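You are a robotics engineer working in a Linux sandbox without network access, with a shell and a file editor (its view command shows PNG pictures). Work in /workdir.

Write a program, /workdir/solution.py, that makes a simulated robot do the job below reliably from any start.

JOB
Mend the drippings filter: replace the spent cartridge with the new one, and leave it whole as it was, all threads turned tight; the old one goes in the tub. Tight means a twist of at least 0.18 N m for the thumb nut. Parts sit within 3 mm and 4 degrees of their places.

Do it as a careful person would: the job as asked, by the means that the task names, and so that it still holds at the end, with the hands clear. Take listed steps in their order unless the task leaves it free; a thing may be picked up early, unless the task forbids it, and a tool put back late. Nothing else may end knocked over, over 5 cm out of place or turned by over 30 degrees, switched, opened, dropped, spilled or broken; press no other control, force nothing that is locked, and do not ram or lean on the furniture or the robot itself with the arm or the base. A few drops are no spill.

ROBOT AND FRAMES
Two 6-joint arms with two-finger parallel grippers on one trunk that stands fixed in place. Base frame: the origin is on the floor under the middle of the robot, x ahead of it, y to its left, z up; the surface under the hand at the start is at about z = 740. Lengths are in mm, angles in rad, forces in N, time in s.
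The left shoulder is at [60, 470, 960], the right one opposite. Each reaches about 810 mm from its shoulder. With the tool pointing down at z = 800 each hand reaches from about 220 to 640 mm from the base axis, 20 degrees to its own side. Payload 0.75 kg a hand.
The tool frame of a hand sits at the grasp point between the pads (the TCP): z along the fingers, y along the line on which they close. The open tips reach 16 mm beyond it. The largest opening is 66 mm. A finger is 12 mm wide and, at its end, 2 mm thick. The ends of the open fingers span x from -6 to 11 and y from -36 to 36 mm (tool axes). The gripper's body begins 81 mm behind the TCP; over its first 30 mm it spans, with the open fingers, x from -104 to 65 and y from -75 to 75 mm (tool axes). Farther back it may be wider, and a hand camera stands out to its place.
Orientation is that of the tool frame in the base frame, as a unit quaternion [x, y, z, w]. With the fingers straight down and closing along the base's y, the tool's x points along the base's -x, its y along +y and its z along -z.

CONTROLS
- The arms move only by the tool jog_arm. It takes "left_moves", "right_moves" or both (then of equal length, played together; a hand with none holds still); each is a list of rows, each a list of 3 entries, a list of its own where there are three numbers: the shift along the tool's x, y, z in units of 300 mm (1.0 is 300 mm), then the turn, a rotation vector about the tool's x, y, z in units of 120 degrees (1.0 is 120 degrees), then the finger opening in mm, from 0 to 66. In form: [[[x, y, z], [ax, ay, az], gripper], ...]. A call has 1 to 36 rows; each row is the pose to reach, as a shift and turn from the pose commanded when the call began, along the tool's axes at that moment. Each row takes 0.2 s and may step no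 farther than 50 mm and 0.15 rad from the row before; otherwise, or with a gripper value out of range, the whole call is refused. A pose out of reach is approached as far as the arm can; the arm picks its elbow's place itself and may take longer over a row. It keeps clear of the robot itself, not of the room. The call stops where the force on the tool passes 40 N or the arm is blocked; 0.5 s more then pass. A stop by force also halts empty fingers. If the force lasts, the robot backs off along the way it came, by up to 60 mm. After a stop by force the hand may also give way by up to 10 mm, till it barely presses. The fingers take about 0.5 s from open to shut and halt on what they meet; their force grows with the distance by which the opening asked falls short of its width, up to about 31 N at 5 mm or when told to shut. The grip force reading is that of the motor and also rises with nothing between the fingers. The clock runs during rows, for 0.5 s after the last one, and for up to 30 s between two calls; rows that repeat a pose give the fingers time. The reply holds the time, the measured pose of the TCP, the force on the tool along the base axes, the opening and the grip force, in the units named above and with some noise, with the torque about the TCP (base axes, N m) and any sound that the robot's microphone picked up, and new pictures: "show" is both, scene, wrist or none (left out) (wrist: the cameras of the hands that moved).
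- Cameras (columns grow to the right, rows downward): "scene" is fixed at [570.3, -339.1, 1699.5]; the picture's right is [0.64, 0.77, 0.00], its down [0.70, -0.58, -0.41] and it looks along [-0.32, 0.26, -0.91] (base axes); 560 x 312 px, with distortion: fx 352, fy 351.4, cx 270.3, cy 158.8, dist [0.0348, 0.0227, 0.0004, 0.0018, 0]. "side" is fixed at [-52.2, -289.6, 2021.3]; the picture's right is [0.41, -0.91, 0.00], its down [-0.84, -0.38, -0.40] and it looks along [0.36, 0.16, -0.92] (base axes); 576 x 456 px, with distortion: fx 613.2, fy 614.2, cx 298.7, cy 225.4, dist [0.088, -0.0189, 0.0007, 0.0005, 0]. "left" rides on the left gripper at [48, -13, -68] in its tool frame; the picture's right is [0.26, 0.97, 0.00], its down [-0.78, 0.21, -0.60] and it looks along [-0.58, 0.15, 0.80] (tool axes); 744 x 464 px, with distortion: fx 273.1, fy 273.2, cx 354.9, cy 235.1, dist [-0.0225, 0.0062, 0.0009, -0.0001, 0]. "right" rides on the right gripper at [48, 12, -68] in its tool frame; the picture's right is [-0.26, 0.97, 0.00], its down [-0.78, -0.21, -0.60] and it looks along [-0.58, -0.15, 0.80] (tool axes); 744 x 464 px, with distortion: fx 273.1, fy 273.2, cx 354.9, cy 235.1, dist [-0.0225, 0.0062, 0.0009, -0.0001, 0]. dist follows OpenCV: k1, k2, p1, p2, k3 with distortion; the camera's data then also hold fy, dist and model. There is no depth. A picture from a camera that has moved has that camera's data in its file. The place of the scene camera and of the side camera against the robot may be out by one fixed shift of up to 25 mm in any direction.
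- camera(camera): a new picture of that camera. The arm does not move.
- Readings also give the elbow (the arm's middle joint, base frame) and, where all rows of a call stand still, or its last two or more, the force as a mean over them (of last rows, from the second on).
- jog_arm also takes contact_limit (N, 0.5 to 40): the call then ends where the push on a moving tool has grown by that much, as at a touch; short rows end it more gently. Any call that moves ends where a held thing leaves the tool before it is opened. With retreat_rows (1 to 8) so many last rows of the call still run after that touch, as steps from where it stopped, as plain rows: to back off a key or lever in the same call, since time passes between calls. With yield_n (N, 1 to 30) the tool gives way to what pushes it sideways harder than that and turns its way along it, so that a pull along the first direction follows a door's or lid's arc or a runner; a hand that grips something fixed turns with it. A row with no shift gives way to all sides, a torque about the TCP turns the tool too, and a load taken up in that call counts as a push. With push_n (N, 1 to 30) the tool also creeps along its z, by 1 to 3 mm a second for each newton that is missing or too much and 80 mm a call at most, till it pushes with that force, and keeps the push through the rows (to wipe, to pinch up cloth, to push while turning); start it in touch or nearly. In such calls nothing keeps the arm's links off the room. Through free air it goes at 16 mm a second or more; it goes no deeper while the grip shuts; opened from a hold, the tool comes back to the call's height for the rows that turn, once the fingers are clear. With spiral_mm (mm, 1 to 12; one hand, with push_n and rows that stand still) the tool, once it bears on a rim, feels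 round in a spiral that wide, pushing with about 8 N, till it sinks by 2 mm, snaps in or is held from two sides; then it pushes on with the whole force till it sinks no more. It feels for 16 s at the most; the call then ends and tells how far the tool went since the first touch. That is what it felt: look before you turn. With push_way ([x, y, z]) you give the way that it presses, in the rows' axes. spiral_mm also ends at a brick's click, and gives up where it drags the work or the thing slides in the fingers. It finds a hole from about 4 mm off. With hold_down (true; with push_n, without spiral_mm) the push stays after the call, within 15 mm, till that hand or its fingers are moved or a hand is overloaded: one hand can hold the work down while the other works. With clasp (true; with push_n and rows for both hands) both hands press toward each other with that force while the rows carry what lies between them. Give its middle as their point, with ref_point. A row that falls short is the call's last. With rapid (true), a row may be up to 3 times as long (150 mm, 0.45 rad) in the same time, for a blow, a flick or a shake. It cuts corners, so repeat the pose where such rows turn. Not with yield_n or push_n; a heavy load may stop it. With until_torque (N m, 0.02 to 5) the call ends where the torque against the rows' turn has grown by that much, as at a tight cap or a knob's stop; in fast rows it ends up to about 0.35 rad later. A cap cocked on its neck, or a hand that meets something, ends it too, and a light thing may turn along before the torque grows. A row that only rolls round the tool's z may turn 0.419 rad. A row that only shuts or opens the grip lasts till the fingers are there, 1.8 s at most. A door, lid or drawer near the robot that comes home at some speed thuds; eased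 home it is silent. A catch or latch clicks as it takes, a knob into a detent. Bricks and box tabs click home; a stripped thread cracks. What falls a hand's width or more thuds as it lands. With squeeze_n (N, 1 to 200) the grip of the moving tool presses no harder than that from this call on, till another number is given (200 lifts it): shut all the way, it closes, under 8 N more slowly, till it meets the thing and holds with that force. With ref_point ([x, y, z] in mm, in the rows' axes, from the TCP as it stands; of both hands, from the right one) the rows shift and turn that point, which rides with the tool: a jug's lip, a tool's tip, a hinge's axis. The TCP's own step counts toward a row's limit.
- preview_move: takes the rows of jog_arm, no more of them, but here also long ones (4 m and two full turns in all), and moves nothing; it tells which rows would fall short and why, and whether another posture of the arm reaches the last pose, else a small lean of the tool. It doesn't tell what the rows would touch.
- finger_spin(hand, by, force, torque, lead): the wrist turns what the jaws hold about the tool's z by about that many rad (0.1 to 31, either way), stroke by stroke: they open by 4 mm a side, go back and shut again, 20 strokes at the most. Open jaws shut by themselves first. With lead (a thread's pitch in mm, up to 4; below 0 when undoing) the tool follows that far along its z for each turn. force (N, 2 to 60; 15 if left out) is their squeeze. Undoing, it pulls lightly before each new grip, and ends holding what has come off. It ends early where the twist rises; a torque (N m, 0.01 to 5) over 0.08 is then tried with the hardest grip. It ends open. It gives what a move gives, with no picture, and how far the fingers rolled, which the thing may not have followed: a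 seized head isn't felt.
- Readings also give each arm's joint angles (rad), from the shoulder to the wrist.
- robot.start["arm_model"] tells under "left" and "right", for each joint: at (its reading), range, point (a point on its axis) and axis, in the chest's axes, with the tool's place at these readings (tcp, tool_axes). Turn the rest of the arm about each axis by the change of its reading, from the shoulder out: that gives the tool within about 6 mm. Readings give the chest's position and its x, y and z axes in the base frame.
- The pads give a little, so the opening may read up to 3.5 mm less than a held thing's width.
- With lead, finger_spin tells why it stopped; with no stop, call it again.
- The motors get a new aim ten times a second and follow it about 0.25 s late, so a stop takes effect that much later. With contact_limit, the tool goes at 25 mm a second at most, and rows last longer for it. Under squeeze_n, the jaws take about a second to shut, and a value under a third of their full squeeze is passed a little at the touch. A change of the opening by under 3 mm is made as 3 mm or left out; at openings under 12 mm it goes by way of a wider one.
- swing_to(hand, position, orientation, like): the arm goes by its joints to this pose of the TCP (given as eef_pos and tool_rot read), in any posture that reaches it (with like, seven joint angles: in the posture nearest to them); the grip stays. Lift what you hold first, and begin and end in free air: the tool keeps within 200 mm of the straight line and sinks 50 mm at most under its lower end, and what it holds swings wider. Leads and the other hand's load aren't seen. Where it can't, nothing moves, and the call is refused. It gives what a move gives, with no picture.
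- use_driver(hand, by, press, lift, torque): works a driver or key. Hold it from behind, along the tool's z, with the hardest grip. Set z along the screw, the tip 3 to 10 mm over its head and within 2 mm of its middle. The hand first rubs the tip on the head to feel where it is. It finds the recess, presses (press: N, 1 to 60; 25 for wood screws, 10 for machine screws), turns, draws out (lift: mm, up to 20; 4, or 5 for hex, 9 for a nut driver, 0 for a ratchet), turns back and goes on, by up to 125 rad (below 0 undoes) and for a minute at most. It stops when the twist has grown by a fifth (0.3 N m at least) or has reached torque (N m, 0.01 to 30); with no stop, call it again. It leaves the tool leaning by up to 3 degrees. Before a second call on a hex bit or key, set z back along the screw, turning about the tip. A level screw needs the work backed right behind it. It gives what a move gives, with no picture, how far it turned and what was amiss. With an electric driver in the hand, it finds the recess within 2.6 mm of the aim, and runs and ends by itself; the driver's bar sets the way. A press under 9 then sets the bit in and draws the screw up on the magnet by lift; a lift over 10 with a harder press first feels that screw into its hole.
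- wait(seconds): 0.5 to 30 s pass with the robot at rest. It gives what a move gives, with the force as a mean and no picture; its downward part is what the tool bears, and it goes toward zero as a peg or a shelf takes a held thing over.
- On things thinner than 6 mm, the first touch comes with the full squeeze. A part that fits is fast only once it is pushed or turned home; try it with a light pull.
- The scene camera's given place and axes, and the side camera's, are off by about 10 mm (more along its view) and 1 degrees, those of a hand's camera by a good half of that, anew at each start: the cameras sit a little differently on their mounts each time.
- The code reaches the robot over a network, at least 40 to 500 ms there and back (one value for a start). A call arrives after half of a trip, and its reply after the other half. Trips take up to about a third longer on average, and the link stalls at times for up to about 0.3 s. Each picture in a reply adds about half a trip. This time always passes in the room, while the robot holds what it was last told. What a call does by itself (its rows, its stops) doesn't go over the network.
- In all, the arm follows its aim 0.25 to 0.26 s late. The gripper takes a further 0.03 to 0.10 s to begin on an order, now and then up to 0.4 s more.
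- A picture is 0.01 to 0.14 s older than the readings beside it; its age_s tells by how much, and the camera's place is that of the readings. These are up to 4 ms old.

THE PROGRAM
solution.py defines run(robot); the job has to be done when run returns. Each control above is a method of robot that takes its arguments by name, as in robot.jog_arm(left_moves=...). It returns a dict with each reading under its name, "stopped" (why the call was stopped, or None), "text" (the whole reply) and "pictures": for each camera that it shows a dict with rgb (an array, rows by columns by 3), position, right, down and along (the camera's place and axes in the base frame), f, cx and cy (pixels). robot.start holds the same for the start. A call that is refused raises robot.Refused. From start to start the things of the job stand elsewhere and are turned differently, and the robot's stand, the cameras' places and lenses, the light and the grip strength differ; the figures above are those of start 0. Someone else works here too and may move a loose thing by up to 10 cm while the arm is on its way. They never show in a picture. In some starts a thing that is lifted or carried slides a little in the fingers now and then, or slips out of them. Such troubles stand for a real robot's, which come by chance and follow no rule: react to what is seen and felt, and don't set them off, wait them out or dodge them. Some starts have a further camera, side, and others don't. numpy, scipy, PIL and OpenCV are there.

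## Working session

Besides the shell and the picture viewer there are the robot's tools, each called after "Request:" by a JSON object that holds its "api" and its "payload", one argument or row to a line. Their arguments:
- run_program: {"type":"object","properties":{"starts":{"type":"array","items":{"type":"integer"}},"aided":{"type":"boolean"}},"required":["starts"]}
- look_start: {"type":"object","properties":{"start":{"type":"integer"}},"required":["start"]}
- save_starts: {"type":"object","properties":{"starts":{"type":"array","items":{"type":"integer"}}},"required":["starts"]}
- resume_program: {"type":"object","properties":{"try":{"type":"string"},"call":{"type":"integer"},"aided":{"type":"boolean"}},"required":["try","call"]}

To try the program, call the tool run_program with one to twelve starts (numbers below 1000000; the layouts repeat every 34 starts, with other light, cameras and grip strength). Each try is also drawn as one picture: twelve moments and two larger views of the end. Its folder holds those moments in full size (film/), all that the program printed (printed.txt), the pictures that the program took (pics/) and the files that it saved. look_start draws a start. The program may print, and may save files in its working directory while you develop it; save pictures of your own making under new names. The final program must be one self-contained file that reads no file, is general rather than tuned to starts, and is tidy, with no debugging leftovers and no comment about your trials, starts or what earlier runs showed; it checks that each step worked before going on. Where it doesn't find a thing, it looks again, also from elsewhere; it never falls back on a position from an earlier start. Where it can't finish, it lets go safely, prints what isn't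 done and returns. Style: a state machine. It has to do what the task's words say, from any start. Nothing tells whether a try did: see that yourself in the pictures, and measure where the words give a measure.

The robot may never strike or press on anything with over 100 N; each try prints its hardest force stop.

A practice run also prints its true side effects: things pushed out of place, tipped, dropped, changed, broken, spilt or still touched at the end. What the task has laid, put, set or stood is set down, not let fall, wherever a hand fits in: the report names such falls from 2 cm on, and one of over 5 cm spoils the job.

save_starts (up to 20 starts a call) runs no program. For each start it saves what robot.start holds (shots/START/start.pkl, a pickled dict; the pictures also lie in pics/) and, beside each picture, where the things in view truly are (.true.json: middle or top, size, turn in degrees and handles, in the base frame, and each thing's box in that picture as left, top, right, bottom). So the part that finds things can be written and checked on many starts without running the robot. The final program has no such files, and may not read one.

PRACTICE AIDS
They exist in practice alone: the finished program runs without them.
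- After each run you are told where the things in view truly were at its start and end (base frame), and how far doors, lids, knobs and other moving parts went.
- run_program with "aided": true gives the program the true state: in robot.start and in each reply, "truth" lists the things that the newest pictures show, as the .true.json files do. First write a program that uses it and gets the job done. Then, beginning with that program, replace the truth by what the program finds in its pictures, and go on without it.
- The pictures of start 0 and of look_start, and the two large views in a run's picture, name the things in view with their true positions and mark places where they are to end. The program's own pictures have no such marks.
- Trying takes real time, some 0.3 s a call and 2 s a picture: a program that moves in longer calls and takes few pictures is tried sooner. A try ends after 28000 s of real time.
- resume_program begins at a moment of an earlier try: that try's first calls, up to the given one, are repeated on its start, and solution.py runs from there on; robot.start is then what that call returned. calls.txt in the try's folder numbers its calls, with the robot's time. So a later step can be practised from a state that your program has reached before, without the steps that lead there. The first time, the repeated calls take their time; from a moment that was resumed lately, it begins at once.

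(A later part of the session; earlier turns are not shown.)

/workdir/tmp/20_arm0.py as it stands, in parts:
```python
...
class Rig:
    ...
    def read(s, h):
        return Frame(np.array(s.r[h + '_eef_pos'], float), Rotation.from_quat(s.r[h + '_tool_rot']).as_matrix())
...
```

```bash
cd /workdir; cat src/10_vision.py
```

```text
import itertools
import math
from dataclasses import dataclass
from enum import Enum, auto

import cv2
import numpy as np
from scipy.optimize import least_squares
from scipy.spatial.transform import Rotation

UP = np.array([0.0, 0.0, 1.0])


# ------------------------------------------------------------------ geometry

def unit(v):
    v = np.asarray(v, float)
    return v / np.linalg.norm(v, axis=-1, keepdims=True)


def turn(vector):
    """Rotation matrix of a rotation vector."""
    return Rotation.from_rotvec(vector).as_matrix()


def turn_of(matrix):
    """Rotation vector of a rotation matrix."""
    return Rotation.from_matrix(matrix).as_rotvec()


def swing(a, b):
    """The least rotation that takes direction a to direction b."""
    axis = np.cross(a, b)
    size = np.linalg.norm(axis)
    return turn(axis / size * math.atan2(size, np.dot(a, b))) if size > 1e-9 else np.eye(3)


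def degrees_between(a, b):
    return math.degrees(math.atan2(np.linalg.norm(np.cross(a, b)), np.dot(a, b)))


def across(axis):
    """Two unit vectors square to an axis and to each other."""
    u = unit(np.cross(axis, [1.0, 0, 0] if abs(axis[0]) < 0.8 else [0, 1.0, 0]))
    return u, np.cross(axis, u)


@dataclass
class Frame:
    """A position and axes (as columns)."""
    p: np.ndarray
    R: np.ndarray

    def __matmul__(self, other):
        if isinstance(other, Axis):
            return Axis(self.p + self.R @ other.p, self.R @ other.a)
        return Frame(self.p + self.R @ other.p, self.R @ other.R)

    def inverse(self):
        return Frame(-self.R.T @ self.p, self.R.T)

    def shifted(self, by):
        return Frame(self.p + np.asarray(by, float), self.R)


@dataclass
class Axis:
    """Where a round part is: the middle of its foot and its upward direction."""
    p: np.ndarray
    a: np.ndarray

    def at(self, height):
        return self.p + height * self.a

    def raised(self, height):
        return Axis(self.at(height), self.a)


def ring(place, radius, count):
    u, v = across(place.a)
    angle = np.linspace(0, 2 * np.pi, count, endpoint=False)[:, None]
    return place.p + radius * (np.cos(angle) * u + np.sin(angle) * v)


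# ------------------------------------------------------------------ pictures

class View:
    """A picture with its lens, taken from a given frame (columns: right, down, along)."""

    def __init__(self, picture, frame=None):
        self.rgb = np.ascontiguousarray(picture["rgb"])
        self.height, self.width = self.rgb.shape[:2]
        self.focal = np.array([picture["f"], picture.get("fy", picture["f"])], float)
        self.centre = np.array([picture["cx"], picture["cy"]], float)
        self.dist = np.array(picture.get("dist", np.zeros(5)), float)
        if frame is None:
            axes = np.array([picture["right"], picture["down"], picture["along"]], float).T
            frame = Frame(np.array(picture["position"], float), turn(turn_of(axes)))
        self.frame = frame
        self.hidden = np.zeros((self.height, self.width), np.uint8)
        light = np.percentile(self.rgb, 80)
        self.tone = np.sqrt(cv2.GaussianBlur(self.rgb.astype(np.float32), (0, 0), 0.7) / light + 0.04)
        self.tone = self.tone.astype(np.float32)
        self._slopes = {}

    def project(self, points):
        q = (np.asarray(points, float) - self.frame.p) @ self.frame.R
        depth = np.maximum(q[..., 2], 1.0)
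        x, y = np.clip(q[..., 0] / depth, -3, 3), np.clip(q[..., 1] / depth, -3, 3)
        k1, k2, p1, p2, k3 = self.dist
        s = x * x + y * y
        gain = 1 + s * (k1 + s * (k2 + s * k3))
        return np.stack([x * gain + 2 * p1 * x * y + p2 * (s + 2 * x * x),
                         y * gain + 2 * p2 * x * y + p1 * (s + 2 * y * y)], -1) * self.focal + self.centre

    def rays(self, pixels):
        lens = np.array([[self.focal[0], 0, self.centre[0]], [0, self.focal[1], self.centre[1]], [0, 0, 1]])
        flat = cv2.undistortPoints(np.asarray(pixels, float).reshape(-1, 1, 2), lens, self.dist).reshape(-1, 2)
        return unit(np.c_[flat, np.ones(len(flat))] @ self.frame.R.T)

    def on_level(self, pixels, z):
        rays = self.rays(pixels)
        return self.frame.p + rays * ((z - self.frame.p[2]) / np.minimum(rays[:, 2:], -1e-3))

    def shows(self, pixels, margin=3):
        u, v = np.round(pixels[..., 0]).astype(int), np.round(pixels[..., 1]).astype(int)
        inside = (u >= margin) & (u < self.width - margin) & (v >= margin) & (v < self.height - margin)
        return inside & (self.hidden[np.clip(v, 0, self.height - 1), np.clip(u, 0, self.width - 1)] == 0)

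    def faces(self, points, farthest=650):
        """Which points lie before the camera, near enough to be made out."""
        way = points - self.frame.p
        distance = np.linalg.norm(way, axis=-1)
        return (way @ self.frame.R[:, 2] > 0.5 * distance) & (distance < farthest)

    def covers(self, points, farthest=650, others=()):
        """Which points the picture shows; others are shapes and places of what may hide them."""
        seen = self.faces(points, farthest) & self.shows(self.project(points))
        for shape, place in others:
            seen &= ~shape.covers(place, points.reshape(-1, 3), self.frame.p, 2.0).reshape(seen.shape)
        return seen

    def tint(self, neutral=50):
        """How much bluer (above 0) or yellower (below 0) each pixel is than a percentile of the bright ones."""
        rgb = cv2.GaussianBlur(self.rgb.astype(np.float32), (0, 0), 1.5) + 6
        blue, bright = np.log(rgb[..., 2] / rgb[..., 0]), rgb.sum(2)
        return blue - np.percentile(blue[bright >= np.median(bright)], neutral)

    def hide(self, corners, grow=5):
        """Marks the outline of a convex body as not showing the scene."""
        outline = cv2.convexHull(np.round(self.project(corners)).astype(np.int32))
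        cv2.fillConvexPoly(self.hidden, outline, 1)
        cv2.polylines(self.hidden, [outline], True, 1, grow)

    @staticmethod
    def sample(image, pixels):
        flat = pixels.reshape(-1, 2).astype(np.float32)
        count = len(flat)
        flat = np.resize(flat, ((count // 1000 + 1) * 1000, 2)).reshape(-1, 1000, 2)
        found = cv2.remap(image, flat, None, cv2.INTER_LINEAR, borderMode=cv2.BORDER_REPLICATE)
        return found.reshape((-1,) + image.shape[2:])[:count].reshape(pixels.shape[:-1] + image.shape[2:])

    def slopes(self, blur):
        """Structure tensor of the colour slopes: xx, xy, yy."""
        if blur not in self._slopes:
            gx = cv2.Sobel(self.tone, cv2.CV_32F, 1, 0, scale=0.125)
            gy = cv2.Sobel(self.tone, cv2.CV_32F, 0, 1, scale=0.125)
            tensor = np.dstack([(gx * gx).mean(2), (gx * gy).mean(2), (gy * gy).mean(2)])
            size = tensor[..., 0] + tensor[..., 2]
            tensor = tensor / (size + EDGE_SLOPE ** 2)[..., None]
            tensor[self.hidden > 0] = 0
            self._slopes[blur] = cv2.GaussianBlur(tensor, (0, 0), blur) if blur else tensor
        return self._slopes[blur]

    def edge_score(self, pixels, normals, blur):
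        """How much of an edge square to each normal lies at each pixel, from -1 to 1."""
        t = self.sample(self.slopes(blur), pixels)
        nx, ny = normals[..., 0], normals[..., 1]
        return (t[..., 0] - t[..., 2]) * (nx * nx - ny * ny) + 4 * t[..., 1] * nx * ny

    def find_edges(self, pixels, normals, reach, brighter=False):
        """Offset and slope of the likeliest edge along each normal."""
        steps = np.arange(-reach - 1, reach + 1.01, 0.5)
        profile = self.sample(self.tone, pixels[:, None] + normals[:, None] * steps[:, None])
        change = profile[:, 2:] - profile[:, :-2]
        slope = change.mean(2) if brighter else np.sqrt((change ** 2).mean(2))
        low, mid, high = slope[:, :-2], slope[:, 1:-1], slope[:, 2:]
        steps = steps[2:-2]
        merit = (mid >= low) * (mid > high) * np.sqrt(np.maximum(mid, 0)) * np.exp(-0.5 * (steps / reach * 1.3) ** 2)
        best = (np.arange(len(pixels)), merit.argmax(1))
        shift = 0.25 * (low[best] - high[best]) / np.minimum(low[best] - 2 * mid[best] + high[best], -1e-6)
        return steps[best[1]] + np.clip(shift, -0.5, 0.5), mid[best] * (merit[best] > 0)

    def normals(self, points, tangents):
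        pixels = self.project(points)
        along = unit(self.project(points + 0.1 * tangents) - pixels + 1e-9)
        return pixels, np.stack([-along[..., 1], along[..., 0]], -1)


EDGE_SLOPE = 0.015

# ------------------------------------------------- the fingers in a hand's camera

TIP = 15.8  # how far the fingertips reach beyond the TCP

# Straight outline edges of the finger on the tool's +y side (y counts from its pad).
FINGER_EDGES = (((14.31, 13.9, -12), (9.08, 2.69, 14), 20),
                ((7.5, 0, 15.62), (1.0, -0.1, 15.41), 10),
                ((-2.22, 0.25, 12), (-13.89, 3.5, -20), 20),
                ((-13.89, 3.5, -20), (-22.99, 6.01, -45), 12))
FINGER_BODIES = (np.array([(9, 0, TIP), (-1, 0, TIP), (9, 2.2, TIP), (20, 5.5, -40), (20, 25, -40),
                           (-26, 6, -55), (-26, 25, -55)], float),
                 np.array([(x, y, z) for y in (5.5, 25) for x, z in
                           ((20, -40), (26, -44), (30, -51), (29, -58), (23, -64), (22, -70), (-26, -55))], float))


def finger_points(points, gap, side):
    return (points + [0, gap / 2, 0]) * [1, side, 1]


def finger_outline(gap):
    """Points of both fingers' outlines with tangents that leave the finger on one side."""
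    points, tangents = [], []
    for side in (-1, 1):
        for start, end, count in FINGER_EDGES:
            points.append(finger_points(np.linspace(start, end, count), gap, side))
            tangents.append(np.tile(unit(np.subtract(end, start)) * [side, 1, side], (count, 1)))
    return np.vstack(points), np.vstack(tangents)


def find_mount(nominal, shots):
    """The camera's true frame on its gripper, from pictures of the fingers at known openings."""
    views = [(View(picture, nominal), finger_outline(gap)) for picture, gap in shots]

    def mount(v):
        return Frame(nominal.p + v[:3], turn(np.radians(v[3:])) @ nominal.R)

    view, (points, tangents) = views[0]
    grey = cv2.GaussianBlur(view.tone.mean(2), (0, 0), 2)
    grid = np.mgrid[-15:15.1:1.5, -15:15.1:1.5, -15:15.1:1.5].reshape(3, -1).T
    pixels, normals = view.normals(points[::2] - grid[:, None], tangents[::2])
    contrast = view.sample(grey, pixels + 3 * normals) - view.sample(grey, pixels - 3 * normals)
    v = np.r_[grid[np.clip(contrast, 0, 0.25).sum(1).argmax()], 0, 0, 0]
    for reach in (8, 5, 3, 2, 2):
        found = []
        for view, (points, tangents) in views:
            view.frame = mount(v)
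            pixels, normals = view.normals(points, tangents)
            offset, slope = view.find_edges(pixels, normals, reach, brighter=True)
            good = (slope > 0.02) & view.shows(pixels)
            found.append((view, points[good], (pixels + normals * offset[:, None])[good], normals[good]))

        def misses(v):
            out = []
            for view, points, edges, normals in found:
                view.frame = mount(v)
                out.append(((view.project(points) - edges) * normals).sum(1) / 0.4)
            return np.concatenate(out + [v / [6, 6, 6, 0.5, 0.5, 0.5]])

        v = least_squares(misses, v, loss="cauchy", f_scale=reach / 2).x
    return mount(v), np.sum(np.abs(misses(v)[:-6]) < 2) / sum(len(outline[0]) for _, outline in views)


# ------------------------------------------------------------------ round parts

@dataclass(frozen=True)
class Shape:
    """A turned part. Edges: (radius, height); walls: (radius, foot, top); solids: (bore, radius, foot, top)."""
    edges: tuple
    walls: tuple = ()
    solids: tuple = ()

    def raised(self, by):
        return Shape(tuple((r, z + by) for r, z in self.edges),
                     tuple((r, a + by, b + by) for r, a, b in self.walls),
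                     tuple((i, r, a + by, b + by) for i, r, a, b in self.solids))

    def bulk(self):
        """The shape as something that only hides what lies behind it."""
        return Shape((), (), self.solids)

    def __add__(self, other):
        return Shape(self.edges + other.edges, self.walls + other.walls, self.solids + other.solids)

    def covers(self, place, points, eye, grow=0.0):
        """Which points this shape hides from an eye."""
        start, way = points - place.p, eye - points
        z0, dz = start @ place.a, way @ place.a
        dz = np.where(np.abs(dz) < 1e-6, 1e-6, dz)
        flat0, flat = start - z0[:, None] * place.a, way - dz[:, None] * place.a
        nearest = -(flat0 * flat).sum(1) / ((flat * flat).sum(1) + 1e-9)
        covered = np.zeros(len(points), bool)
        for bore, radius, foot, top in self.solids:
            ends = np.array([(foot - grow - z0) / dz, (top + grow - z0) / dz])
            first, last = np.maximum(ends.min(0), 0), np.minimum(ends.max(0), 1)
            r_first, r_last, r_least = (np.linalg.norm(flat0 + t[:, None] * flat, axis=1)
                                        for t in (first, last, np.clip(nearest, first, last)))
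            covered |= (first < last) & (r_least < radius + grow) & (np.maximum(r_first, r_last) > bore - grow)
        return covered

    def outline(self, place, view, others=(), spacing=4.0):
        """Points and tangents of the edges that a view shows."""
        u, v = across(place.a)
        to_eye = view.frame.p - place.p
        step = spacing * np.linalg.norm(view.frame.p - place.at(self.edges[0][1])) / view.focal[0]
        points, tangents = [], []
        for radius, z in self.edges:
            angle = np.linspace(0, 2 * np.pi, int(np.clip(2 * np.pi * radius / step, 20, 160)), endpoint=False)
            cos, sin = np.cos(angle)[:, None], np.sin(angle)[:, None]
            points.append(place.at(z) + radius * (cos * u + sin * v))
            tangents.append(cos * v - sin * u)
        flat = to_eye - (to_eye @ place.a) * place.a
        distance = np.linalg.norm(flat)
        for radius, foot, top in self.walls:
            if distance > 1.1 * radius:
                cos = radius / distance
                slant = distance / np.linalg.norm(to_eye - foot * place.a)
                heights = np.linspace(foot, top, int(np.clip((top - foot) * slant / step, 2, 40)) + 2)[1:-1]
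                for side in (-1, 1):
                    out = cos * unit(flat) + side * math.sqrt(1 - cos * cos) * np.cross(place.a, unit(flat))
                    points.append(place.p + radius * out + heights[:, None] * place.a)
                    tangents.append(np.tile(place.a, (len(heights), 1)))
        points, tangents = np.vstack(points), np.vstack(tangents)
        seen = ~self.covers(place, points, view.frame.p, -0.3) & ((points - view.frame.p) @ view.frame.R[:, 2] > 15)
        for shape, other in others:
            seen &= ~shape.covers(other, points, view.frame.p, 1.0)
        return points[seen], tangents[seen]


@dataclass
class Fit:
    place: Axis
    share: float
    count: int

    @property
    def good(self):
        """Enough for a thing that is expected there."""
        return self.share > 0.33 and self.count >= 25

    @property
    def sure(self):
        """Enough for a thing that might be anywhere."""
        return self.share > 0.45 and self.count >= 25


def refine(shape, place, views, expected, loose, tilt, others=(), reaches=(5, 3, 2, 1.5)):
    """Pulls a part's place onto the edges. It is expected within loose mm and tilt degrees of a place."""
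    pivot = shape.edges[0][1]
    firm = np.r_[np.ones(3) / loose, np.ones(2) / math.radians(tilt)]
    for reach in reaches:
        u, v = across(place.a)
        middle = place.at(pivot)
        rows, misses, weights, count = [], [], [], 0
        for view in views:
            points, tangents = shape.outline(place, view, others)
            pixels, normals = view.normals(points, tangents)
            seen = view.shows(pixels)
            if seen.sum() < 4:
                continue
            points, pixels, normals = points[seen], pixels[seen], normals[seen]
            offset, slope = view.find_edges(pixels, normals, reach)
            moves = list(np.eye(3)) + [np.cross(u, points - middle), np.cross(v, points - middle)]
            rows.append(np.array([((view.project(points + 1e-3 * m) - pixels) * normals).sum(1) * 1e3 for m in moves]).T)
            misses.append(offset)
            aligned = view.edge_score(pixels + normals * offset[:, None], normals, 0.8) > 0.08
            weights.append(slope ** 2 / (slope ** 2 + EDGE_SLOPE ** 2) * aligned)
            count += len(points)
        if count < 8:
            return Fit(place, 0.0, 0)
        rows, misses, weights = np.vstack(rows), np.concatenate(misses), np.concatenate(weights)
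        lean = np.cross(place.a, expected.a)
        pull = np.r_[expected.at(pivot) - middle, lean @ u, lean @ v]
        step = np.zeros(5)
        for scale in (reach, reach / 2, reach / 3, reach / 3):
            trust = weights / (1 + ((misses - rows @ step) / scale) ** 2) ** 2
            normal = rows.T @ (rows * trust[:, None]) + np.diag(firm ** 2)
            step = np.linalg.solve(normal, rows.T @ (trust * misses) + firm ** 2 * pull)
        axis = turn(step[3] * u + step[4] * v) @ place.a
        place = Axis(middle + step[:3] - pivot * axis, axis)
    agreeing = weights / (1 + ((misses - rows @ step) / 0.8) ** 4)
    return Fit(place, float(agreeing.mean()), count)


def locate(shape, expected, view, within, tilt, others=(), tries=5):
    """Searches a view for a part that lies within so many mm (level, up) of the expected place."""
    within = np.broadcast_to(np.asarray(within, float), 2)
    pivot = expected.at(shape.edges[0][1])
    pixel = np.linalg.norm(pivot - view.frame.p) / view.focal[0]
    step = max(2.0 * pixel, within[0] / 16)
    level = np.arange(-math.floor(within[0] / step), math.floor(within[0] / step) + 1) * step
    lifts = np.linspace(-within[1], within[1], 2 * min(round(within[1] / step / 1.5), 5) + 1) * (within[1] > step)
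    u, v = across(expected.a)
    grid = np.array([a * u + b * v + c * expected.a for a in level for b in level for c in lifts
                     if math.hypot(a, b) <= within[0] + step / 2])
    points, tangents = shape.outline(expected, view, others)
    if len(points) < 8:
        return Fit(expected, 0.0, 0)
    pick = slice(None, None, max(1, len(points) // 140))
    _, normals = view.normals(points[pick], tangents[pick])
    pixels = view.project(points[pick] + grid[:, None])
    seen = view.shows(pixels)
    score = (view.edge_score(pixels, normals, round(0.6 * step / pixel, 1)) * seen).sum(1) / (seen.sum(1) + 0.3 * seen.shape[1])
    fits = []
    for _ in range(tries):
        best = score.argmax()
        if score[best] < 0:
            break
        guess = Axis(expected.p + grid[best], expected.a)
        fits.append(refine(shape, guess, [view], expected, np.r_[within[0], within[0], within[1]], tilt, others,
                           (max(5, 1.5 * step / pixel), 4, 3, 2, 1.5)))
        score[np.linalg.norm(grid - grid[best], axis=1) < 2.6 * step] = -1
    most = max([fit.count for fit in fits] + [1])
    return max(fits, key=lambda fit: fit.share * min(1, fit.count / most / 0.7), default=Fit(expected, 0.0, 0))


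def scan(shape, view, level, others=(), tries=5):
    """The likeliest places, in all that a view shows, of a part that stands on a level."""
    widest = max(shape.edges)[0]
    radius, height = max((edge for edge in shape.edges if edge[0] > 0.85 * widest), key=lambda edge: edge[1])
    grid = level_grid(level + height).reshape(-1, 3)
    grid = grid[view.faces(grid)]
    if not len(grid):
        return []
    angle = np.linspace(0, 2 * np.pi, 24, endpoint=False)
    out = np.c_[np.cos(angle), np.sin(angle), 0 * angle]
    pixels, normals = view.normals(grid[:, None] + radius * out, np.cross(UP, out))
    blur = round(max(1.5, 1.8 * view.focal[0] / (view.frame.p[2] - level - height + 60)), 1)
    score = (view.edge_score(pixels, normals, blur) * view.shows(pixels)).mean(1)
    fits = []
    for _ in range(tries):
        guess = Axis(grid[score.argmax()] - height * UP, UP)
        fits.append(locate(shape, guess, view, (7, 4), 1.5, others, tries=2))
        score[np.linalg.norm(grid - guess.at(height), axis=1) < 15] = -1
    return fits


def level_grid(z):
    """Points over the whole working area at a height, CELL mm apart."""
    x, y = np.mgrid[120:720:CELL, -600:600:CELL]
    return np.dstack([x, y, np.full(x.shape, z)])


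CELL = 4.0
```

```bash
cd /workdir; cat moved.py; cat rs.sh; cat ed.py; cat lg.sh; cat tplan.py; ls runs | tail -40
```

```text
import sys,re
# when did the crock / tub move (aided runs)
for r in sys.argv[1:]:
    st=''; n=0; last={}; out=[]
    for l in open(f'/workdir/runs/{r}/log.txt'):
        if l.startswith('== ') and l.split()[1].isupper() and 'SETBACK' not in l: st=' '.join(l.split()[1:4])
        m=re.match(r'(\d+) ',l)
        if m: n=int(m.group(1))
        m=re.match(r'\s+truth (drippings crock|tub) \[([-\d.]+), ([-\d.]+), ([-\d.]+)\] ([-\d.]+)',l)
        if m:
            v=[float(m.group(i)) for i in(2,3,5)]; k=m.group(1)[-5:]
            if k in last and max(abs(a-b) for a,b in zip(v,last[k]))>=1: out.append('%d %s %s(%d,%d,%d°)'%(n,st.replace(' rise','')[:14],k,*[a-b for a,b in zip(v,last[k])]))
            last[k]=v
    print(r,'; '.join(out))
#!/bin/bash
# rs.sh RUN CALL [STATE] [experiment.py] : build a solution that resumes from a snapshot
cd /workdir; ./mk.sh >/dev/null
python3 - "$@" <<'PY'
import sys,pickle,zlib,base64
run,call=sys.argv[1],int(sys.argv[2]); st=sys.argv[3] if len(sys.argv)>3 and sys.argv[3]!='-' else None
S=[s for s in pickle.load(open(f'/workdir/runs/{run}/snaps.pkl','rb')) if s[0]==call]; print([s[1] for s in S])
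b=base64.b64encode(zlib.compress(pickle.dumps(S))).decode()
open('/workdir/solution.py','a').write(f"\nimport zlib,base64\nSNAPS={{'r':zlib.decompress(base64.b64decode('{b}'))}}\nRESUME=('r',{call},{st!r})\n"+(open(sys.argv[4]).read() if len(sys.argv)>4 else ''))
PY
def sub(f,*pairs):
    f='/workdir/src/'+f; s=open(f).read()
    for a,b in zip(pairs[::2],pairs[1::2]):
        assert s.count(a)==1,(f,a,s.count(a)); s=s.replace(a,b)
    open(f,'w').write(s)
def block(f,start,end,new):
    f='/workdir/src/'+f; s=open(f).read(); assert s.count(start)==1,(start,s.count(start)); i=s.index(start); j=s.index(end,i+1)
    open(f,'w').write(s[:i]+new+s[j:])
#!/bin/bash
# lg.sh RUN FROM TO : log lines from call FROM to call TO
awk -v a=${2:-0} -v b=${3:-99999} '/^[0-9]/{n=$1} n>=a&&n<=b' /workdir/runs/$1/log.txt | sed -E 's/ +/ /g; s/\[ /[/g; s/ \]/]/g; s/show=wrist/PIC/; s/squeeze_n=/sq/; s/ share//; s/truth/T/; s/ None//g; s/head pan.*//' | grep -v -E "T (tub|scrap|kit|label|drippings filter|green|red)" | cut -c1-${4:-170}
exec(''.join(open(f).read() for f in('src/10_vision.py','src/20_arm.py','src/30_parts.py','src/40_world.py')))
import pickle,glob,json,sys,time
np.set_printoptions(suppress=True,precision=0)
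def truth(s):
    T={}
    for f in glob.glob(f'shots/{s%34}/pics/*.true.json'):
        for t in json.load(open(f))['things']:
            if 'centre' in t: T[t['name']]=t
    return T
LEAF={0:(560,0,14),2:(503,-70,3),4:(620,50,10),6:(607,140,-19),10:(654,-114,15),14:(500,95,-18),17:(573,-62,-5),22:(673,148,4),26:(584,-14,1),29:(596,92,18),30:(683,144,-4),32:(627,-38,21),18:(550,51,-8),25:(555,-41,-9),27:(566,-83,0)}
TUB={1:(467,-313),6:(525,-317),21:(480,-280)}
STEPS=[(p,Where.TABLE) for p in(LID,BASKET,SLEEVE,NUT,DISC)]+[(SPENT,Where.TUB)]+[(p,Where.FILTER) for p in(NEW,DISC,NUT,SLEEVE,BASKET,LID)]
class FA(Arm):
    tool=None; gap=50
for s in map(int,sys.argv[1:]) if len(sys.argv)>1 else range(34):
    T=truth(s); st=pickle.load(open(f'shots/{s}/start.pkl','rb')); l=type('L',(),{})(); l.state=st; arms=[FA(l,h) for h in('left','right')]
    w=World(); f=np.array(T['filter lid']['centre'][:2]); w.filter=Axis(np.r_[f,828.],UP); c=np.array(T['new cartridge']['centre'][:2]); w.places[NEW]=Axis(np.r_[c,740.],UP); w.where[NEW]=Where.TABLE
    w.tub=np.r_[T['tub']['centre'][:2] if 'tub' in T else TUB[s],744.]; x,y,yaw=LEAF.get(s,(max(f[0]+130,c[0]+75,520),0,0)); w.leaflet=Frame(np.array([x,y,740.]),turn(UP*math.radians(yaw)))
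    g=level_grid(740); w.bare=((g[...,0]>235)&(g[...,1]<520)).astype(np.uint8); busy=last=None; out=[]; t=time.time(); worst=[999,0,9,0,99,99]
    for a in arms: a.tool=a.rest
    def trav(a,goal,load,tag):
        path=w.route(a,goal,load,tag=='with clamp disc'); fr=[]
        for p in path: fr+=between(fr[-1] if fr else a.tool,p,10,3)
        hull=np.vstack([hand_points(a.gap),load]); q=a.joints_for(a.tool,a.q)
        for p in fr:
            q=a.joints_for(p,q); r=w.room(p.p+hull@p.R.T).min()
            if r<worst[0]: worst[0]=r; worst[3]=tag
            worst[1]=max(worst[1],a.chain.stretch(p)); worst[2]=min(worst[2],q[4]); worst[4]=min(worst[4],a.chain.spare(p)[0])
            if tag=='with clamp disc': worst[5]=min(worst[5],w.room(np.r_[p.p[:2],740][None],(DISC,Where.FILTER))[0])
        a.tool=goal
    for part,to in STEPS:
        for k in range(3):
            m=w.plan(part,to,arms,last)
            if not m: out.append(part.name+' FAIL'); break
            a=m.arm
            if busy and busy is not a: trav(busy,busy.rest,np.zeros((0,3)),'rest')
            busy=a; last=m; src=w.where[part]; G=part.grasp(w.place(part).p,pointing(m.pick_yaw,m.lean),a.side); a.gap=part.opening; trav(a,a.eased(G.shifted(HOVER*UP)),np.zeros((0,3)),'to '+part.name)
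            held=G.inverse()@w.place(part); lift=w.top(part)-part.seat+10 if src is Where.FILTER else 30; w.where[part]=Where.HAND; a.tool=a.eased(G.shifted(lift*UP)); a.gap=part.width
            P=part.grasp(m.foot,pointing(m.put_yaw,m.lean),a.side); up=w.top()-part.seat+15 if m.to is Where.FILTER else 55 if m.to is Where.TUB else 25
            trav(a,a.eased(P.shifted(up*UP)),foot_points(part,held),'with '+part.name); w.where[part]=m.to; w.places[part]=Axis(m.foot,UP); a.tool=a.eased(P.shifted(HOVER*UP))
            out.append('%s:%s%d%s'%(part.name.split()[0][:3] if part in(NEW,SPENT) else part.name.split()[1][:3],a.name[0].upper(),m.lean,'(%d,%d)'%tuple(m.foot[:2]) if m.to is Where.TABLE else ''))
            if m.to is to: break
    print(s,*[o for o in out if 'dis' in o or 'FAIL' in o],len(out),'| room %.0f %s str %.0f pitch %.2f sh %.0f corr %.0f'%(worst[0],worst[3],worst[1],worst[2],worst[4],worst[5]))
021_start22
021_start29
022_start0
022_start10
022_start14
022_start17
022_start2
022_start22
022_start26
022_start29
022_start30
022_start32
022_start4
022_start6
023_start0
023_start12
023_start5
024_start0
024_start12
024_start5
025_start0
025_start12
025_start5
025_start7
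026_start1
026_start10
026_start2
026_start3
026_start4
026_start6
026_start8
026_start9
027_start3
028_start3
029_start1
029_start2
029_start26
029_start3
029_start33
029_start9
```

```bash
cd /workdir; python3 moved.py runs/02[569]_* 2>&1 | tail -40
```

```text
Traceback (most recent call last):
  File "/workdir/moved.py", line 5, in <module>
    for l in open(f'/workdir/runs/{r}/log.txt'):
             ~~~~^^^^^^^^^^^^^^^^^^^^^^^^^^^^^^
FileNotFoundError: [Errno 2] No such file or directory: '/workdir/runs/runs/025_start0/log.txt'
```

```bash
cd /workdir; cp -r src tmp/src_ctx6; cat > t21.py <<'E'
import sys,re,glob,numpy as np
# jumps of parts that are not in the hand + seen heights of parts on the table
H=[]
for r in sorted(glob.glob('runs/02[5-9]_*')+glob.glob('runs/03*')):
    try: L=open(r+'/log.txt').read().split('\n')
    except: continue
    st='';n=0;last={};out=[];table=None
    for l in L:
        if l.startswith('== world'): table=float(re.findall(r'[-\d.]+',l)[2])-88
        elif l.startswith('== ') and l.split()[1].isupper() and 'SETBACK' not in l: st=l[3:].split(' rise')[0][:28]
        m=re.match(r'(\d+) ',l)
        if m: n=int(m.group(1))
        m=re.match(r'\s+truth (.*?) \[([-\d.]+), ([-\d.]+), ([-\d.]+)\]',l)
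        if m:
            k=m.group(1);v=np.array([float(m.group(i)) for i in(2,3,4)])
            if k in last and np.linalg.norm((v-last[k])[:2])>8 and abs(v[2]-last[k][2])<1.5 and v[2]<800: out.append('%d [%s] %s %s'%(n,st,k,np.round(v-last[k])[:2]))
            last[k]=v
        m=re.match(r'\s+fit see share (\S+) \[\s*([-\d.]+)\s+([-\d.]+)\s+([-\d.]+)\s*\]',l)
        if m and table and 'BAD' not in l and float(m.group(4))<780: H.append(float(m.group(4))-table)
    print(r[5:],'; '.join(out))
print(len(H),np.percentile(H,[0,1,5,25,50,75,95,99,100]).round(1))
E
python3 t21.py
```

```text
025_start0 
025_start12 185 [APPROACH clamp disc left 0 y] filter lid [ 29. -56.]
025_start5 
025_start7 283 [APPROACH clamp disc left 0 y] clamp disc [-75.  19.]
026_start1 
026_start10 
026_start2 191 [APPROACH clamp disc left 0 y] strainer basket [ 87. -49.]
026_start3 
026_start4 
026_start6 200 [APPROACH clamp disc left 0 y] filter lid [-34.  51.]
026_start8 
026_start9 235 [APPROACH spent cartridge rig] spent cartridge [ 50. -36.]
027_start3 
028_start3 
029_start1 280 [SET_DOWN filter lid] filter lid [-55.  62.]
029_start2 400 [APPROACH hopper sleeve left ] hopper sleeve [ 84. -11.]
029_start26 
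029_start3 
029_start33 
029_start9 329 [APPROACH clamp disc left 0 y] clamp disc [ 2. -8.]
351 [-2.8 -2.6 -2.  -0.6  0.5  1.3  4.9  9.8  9.9]
```

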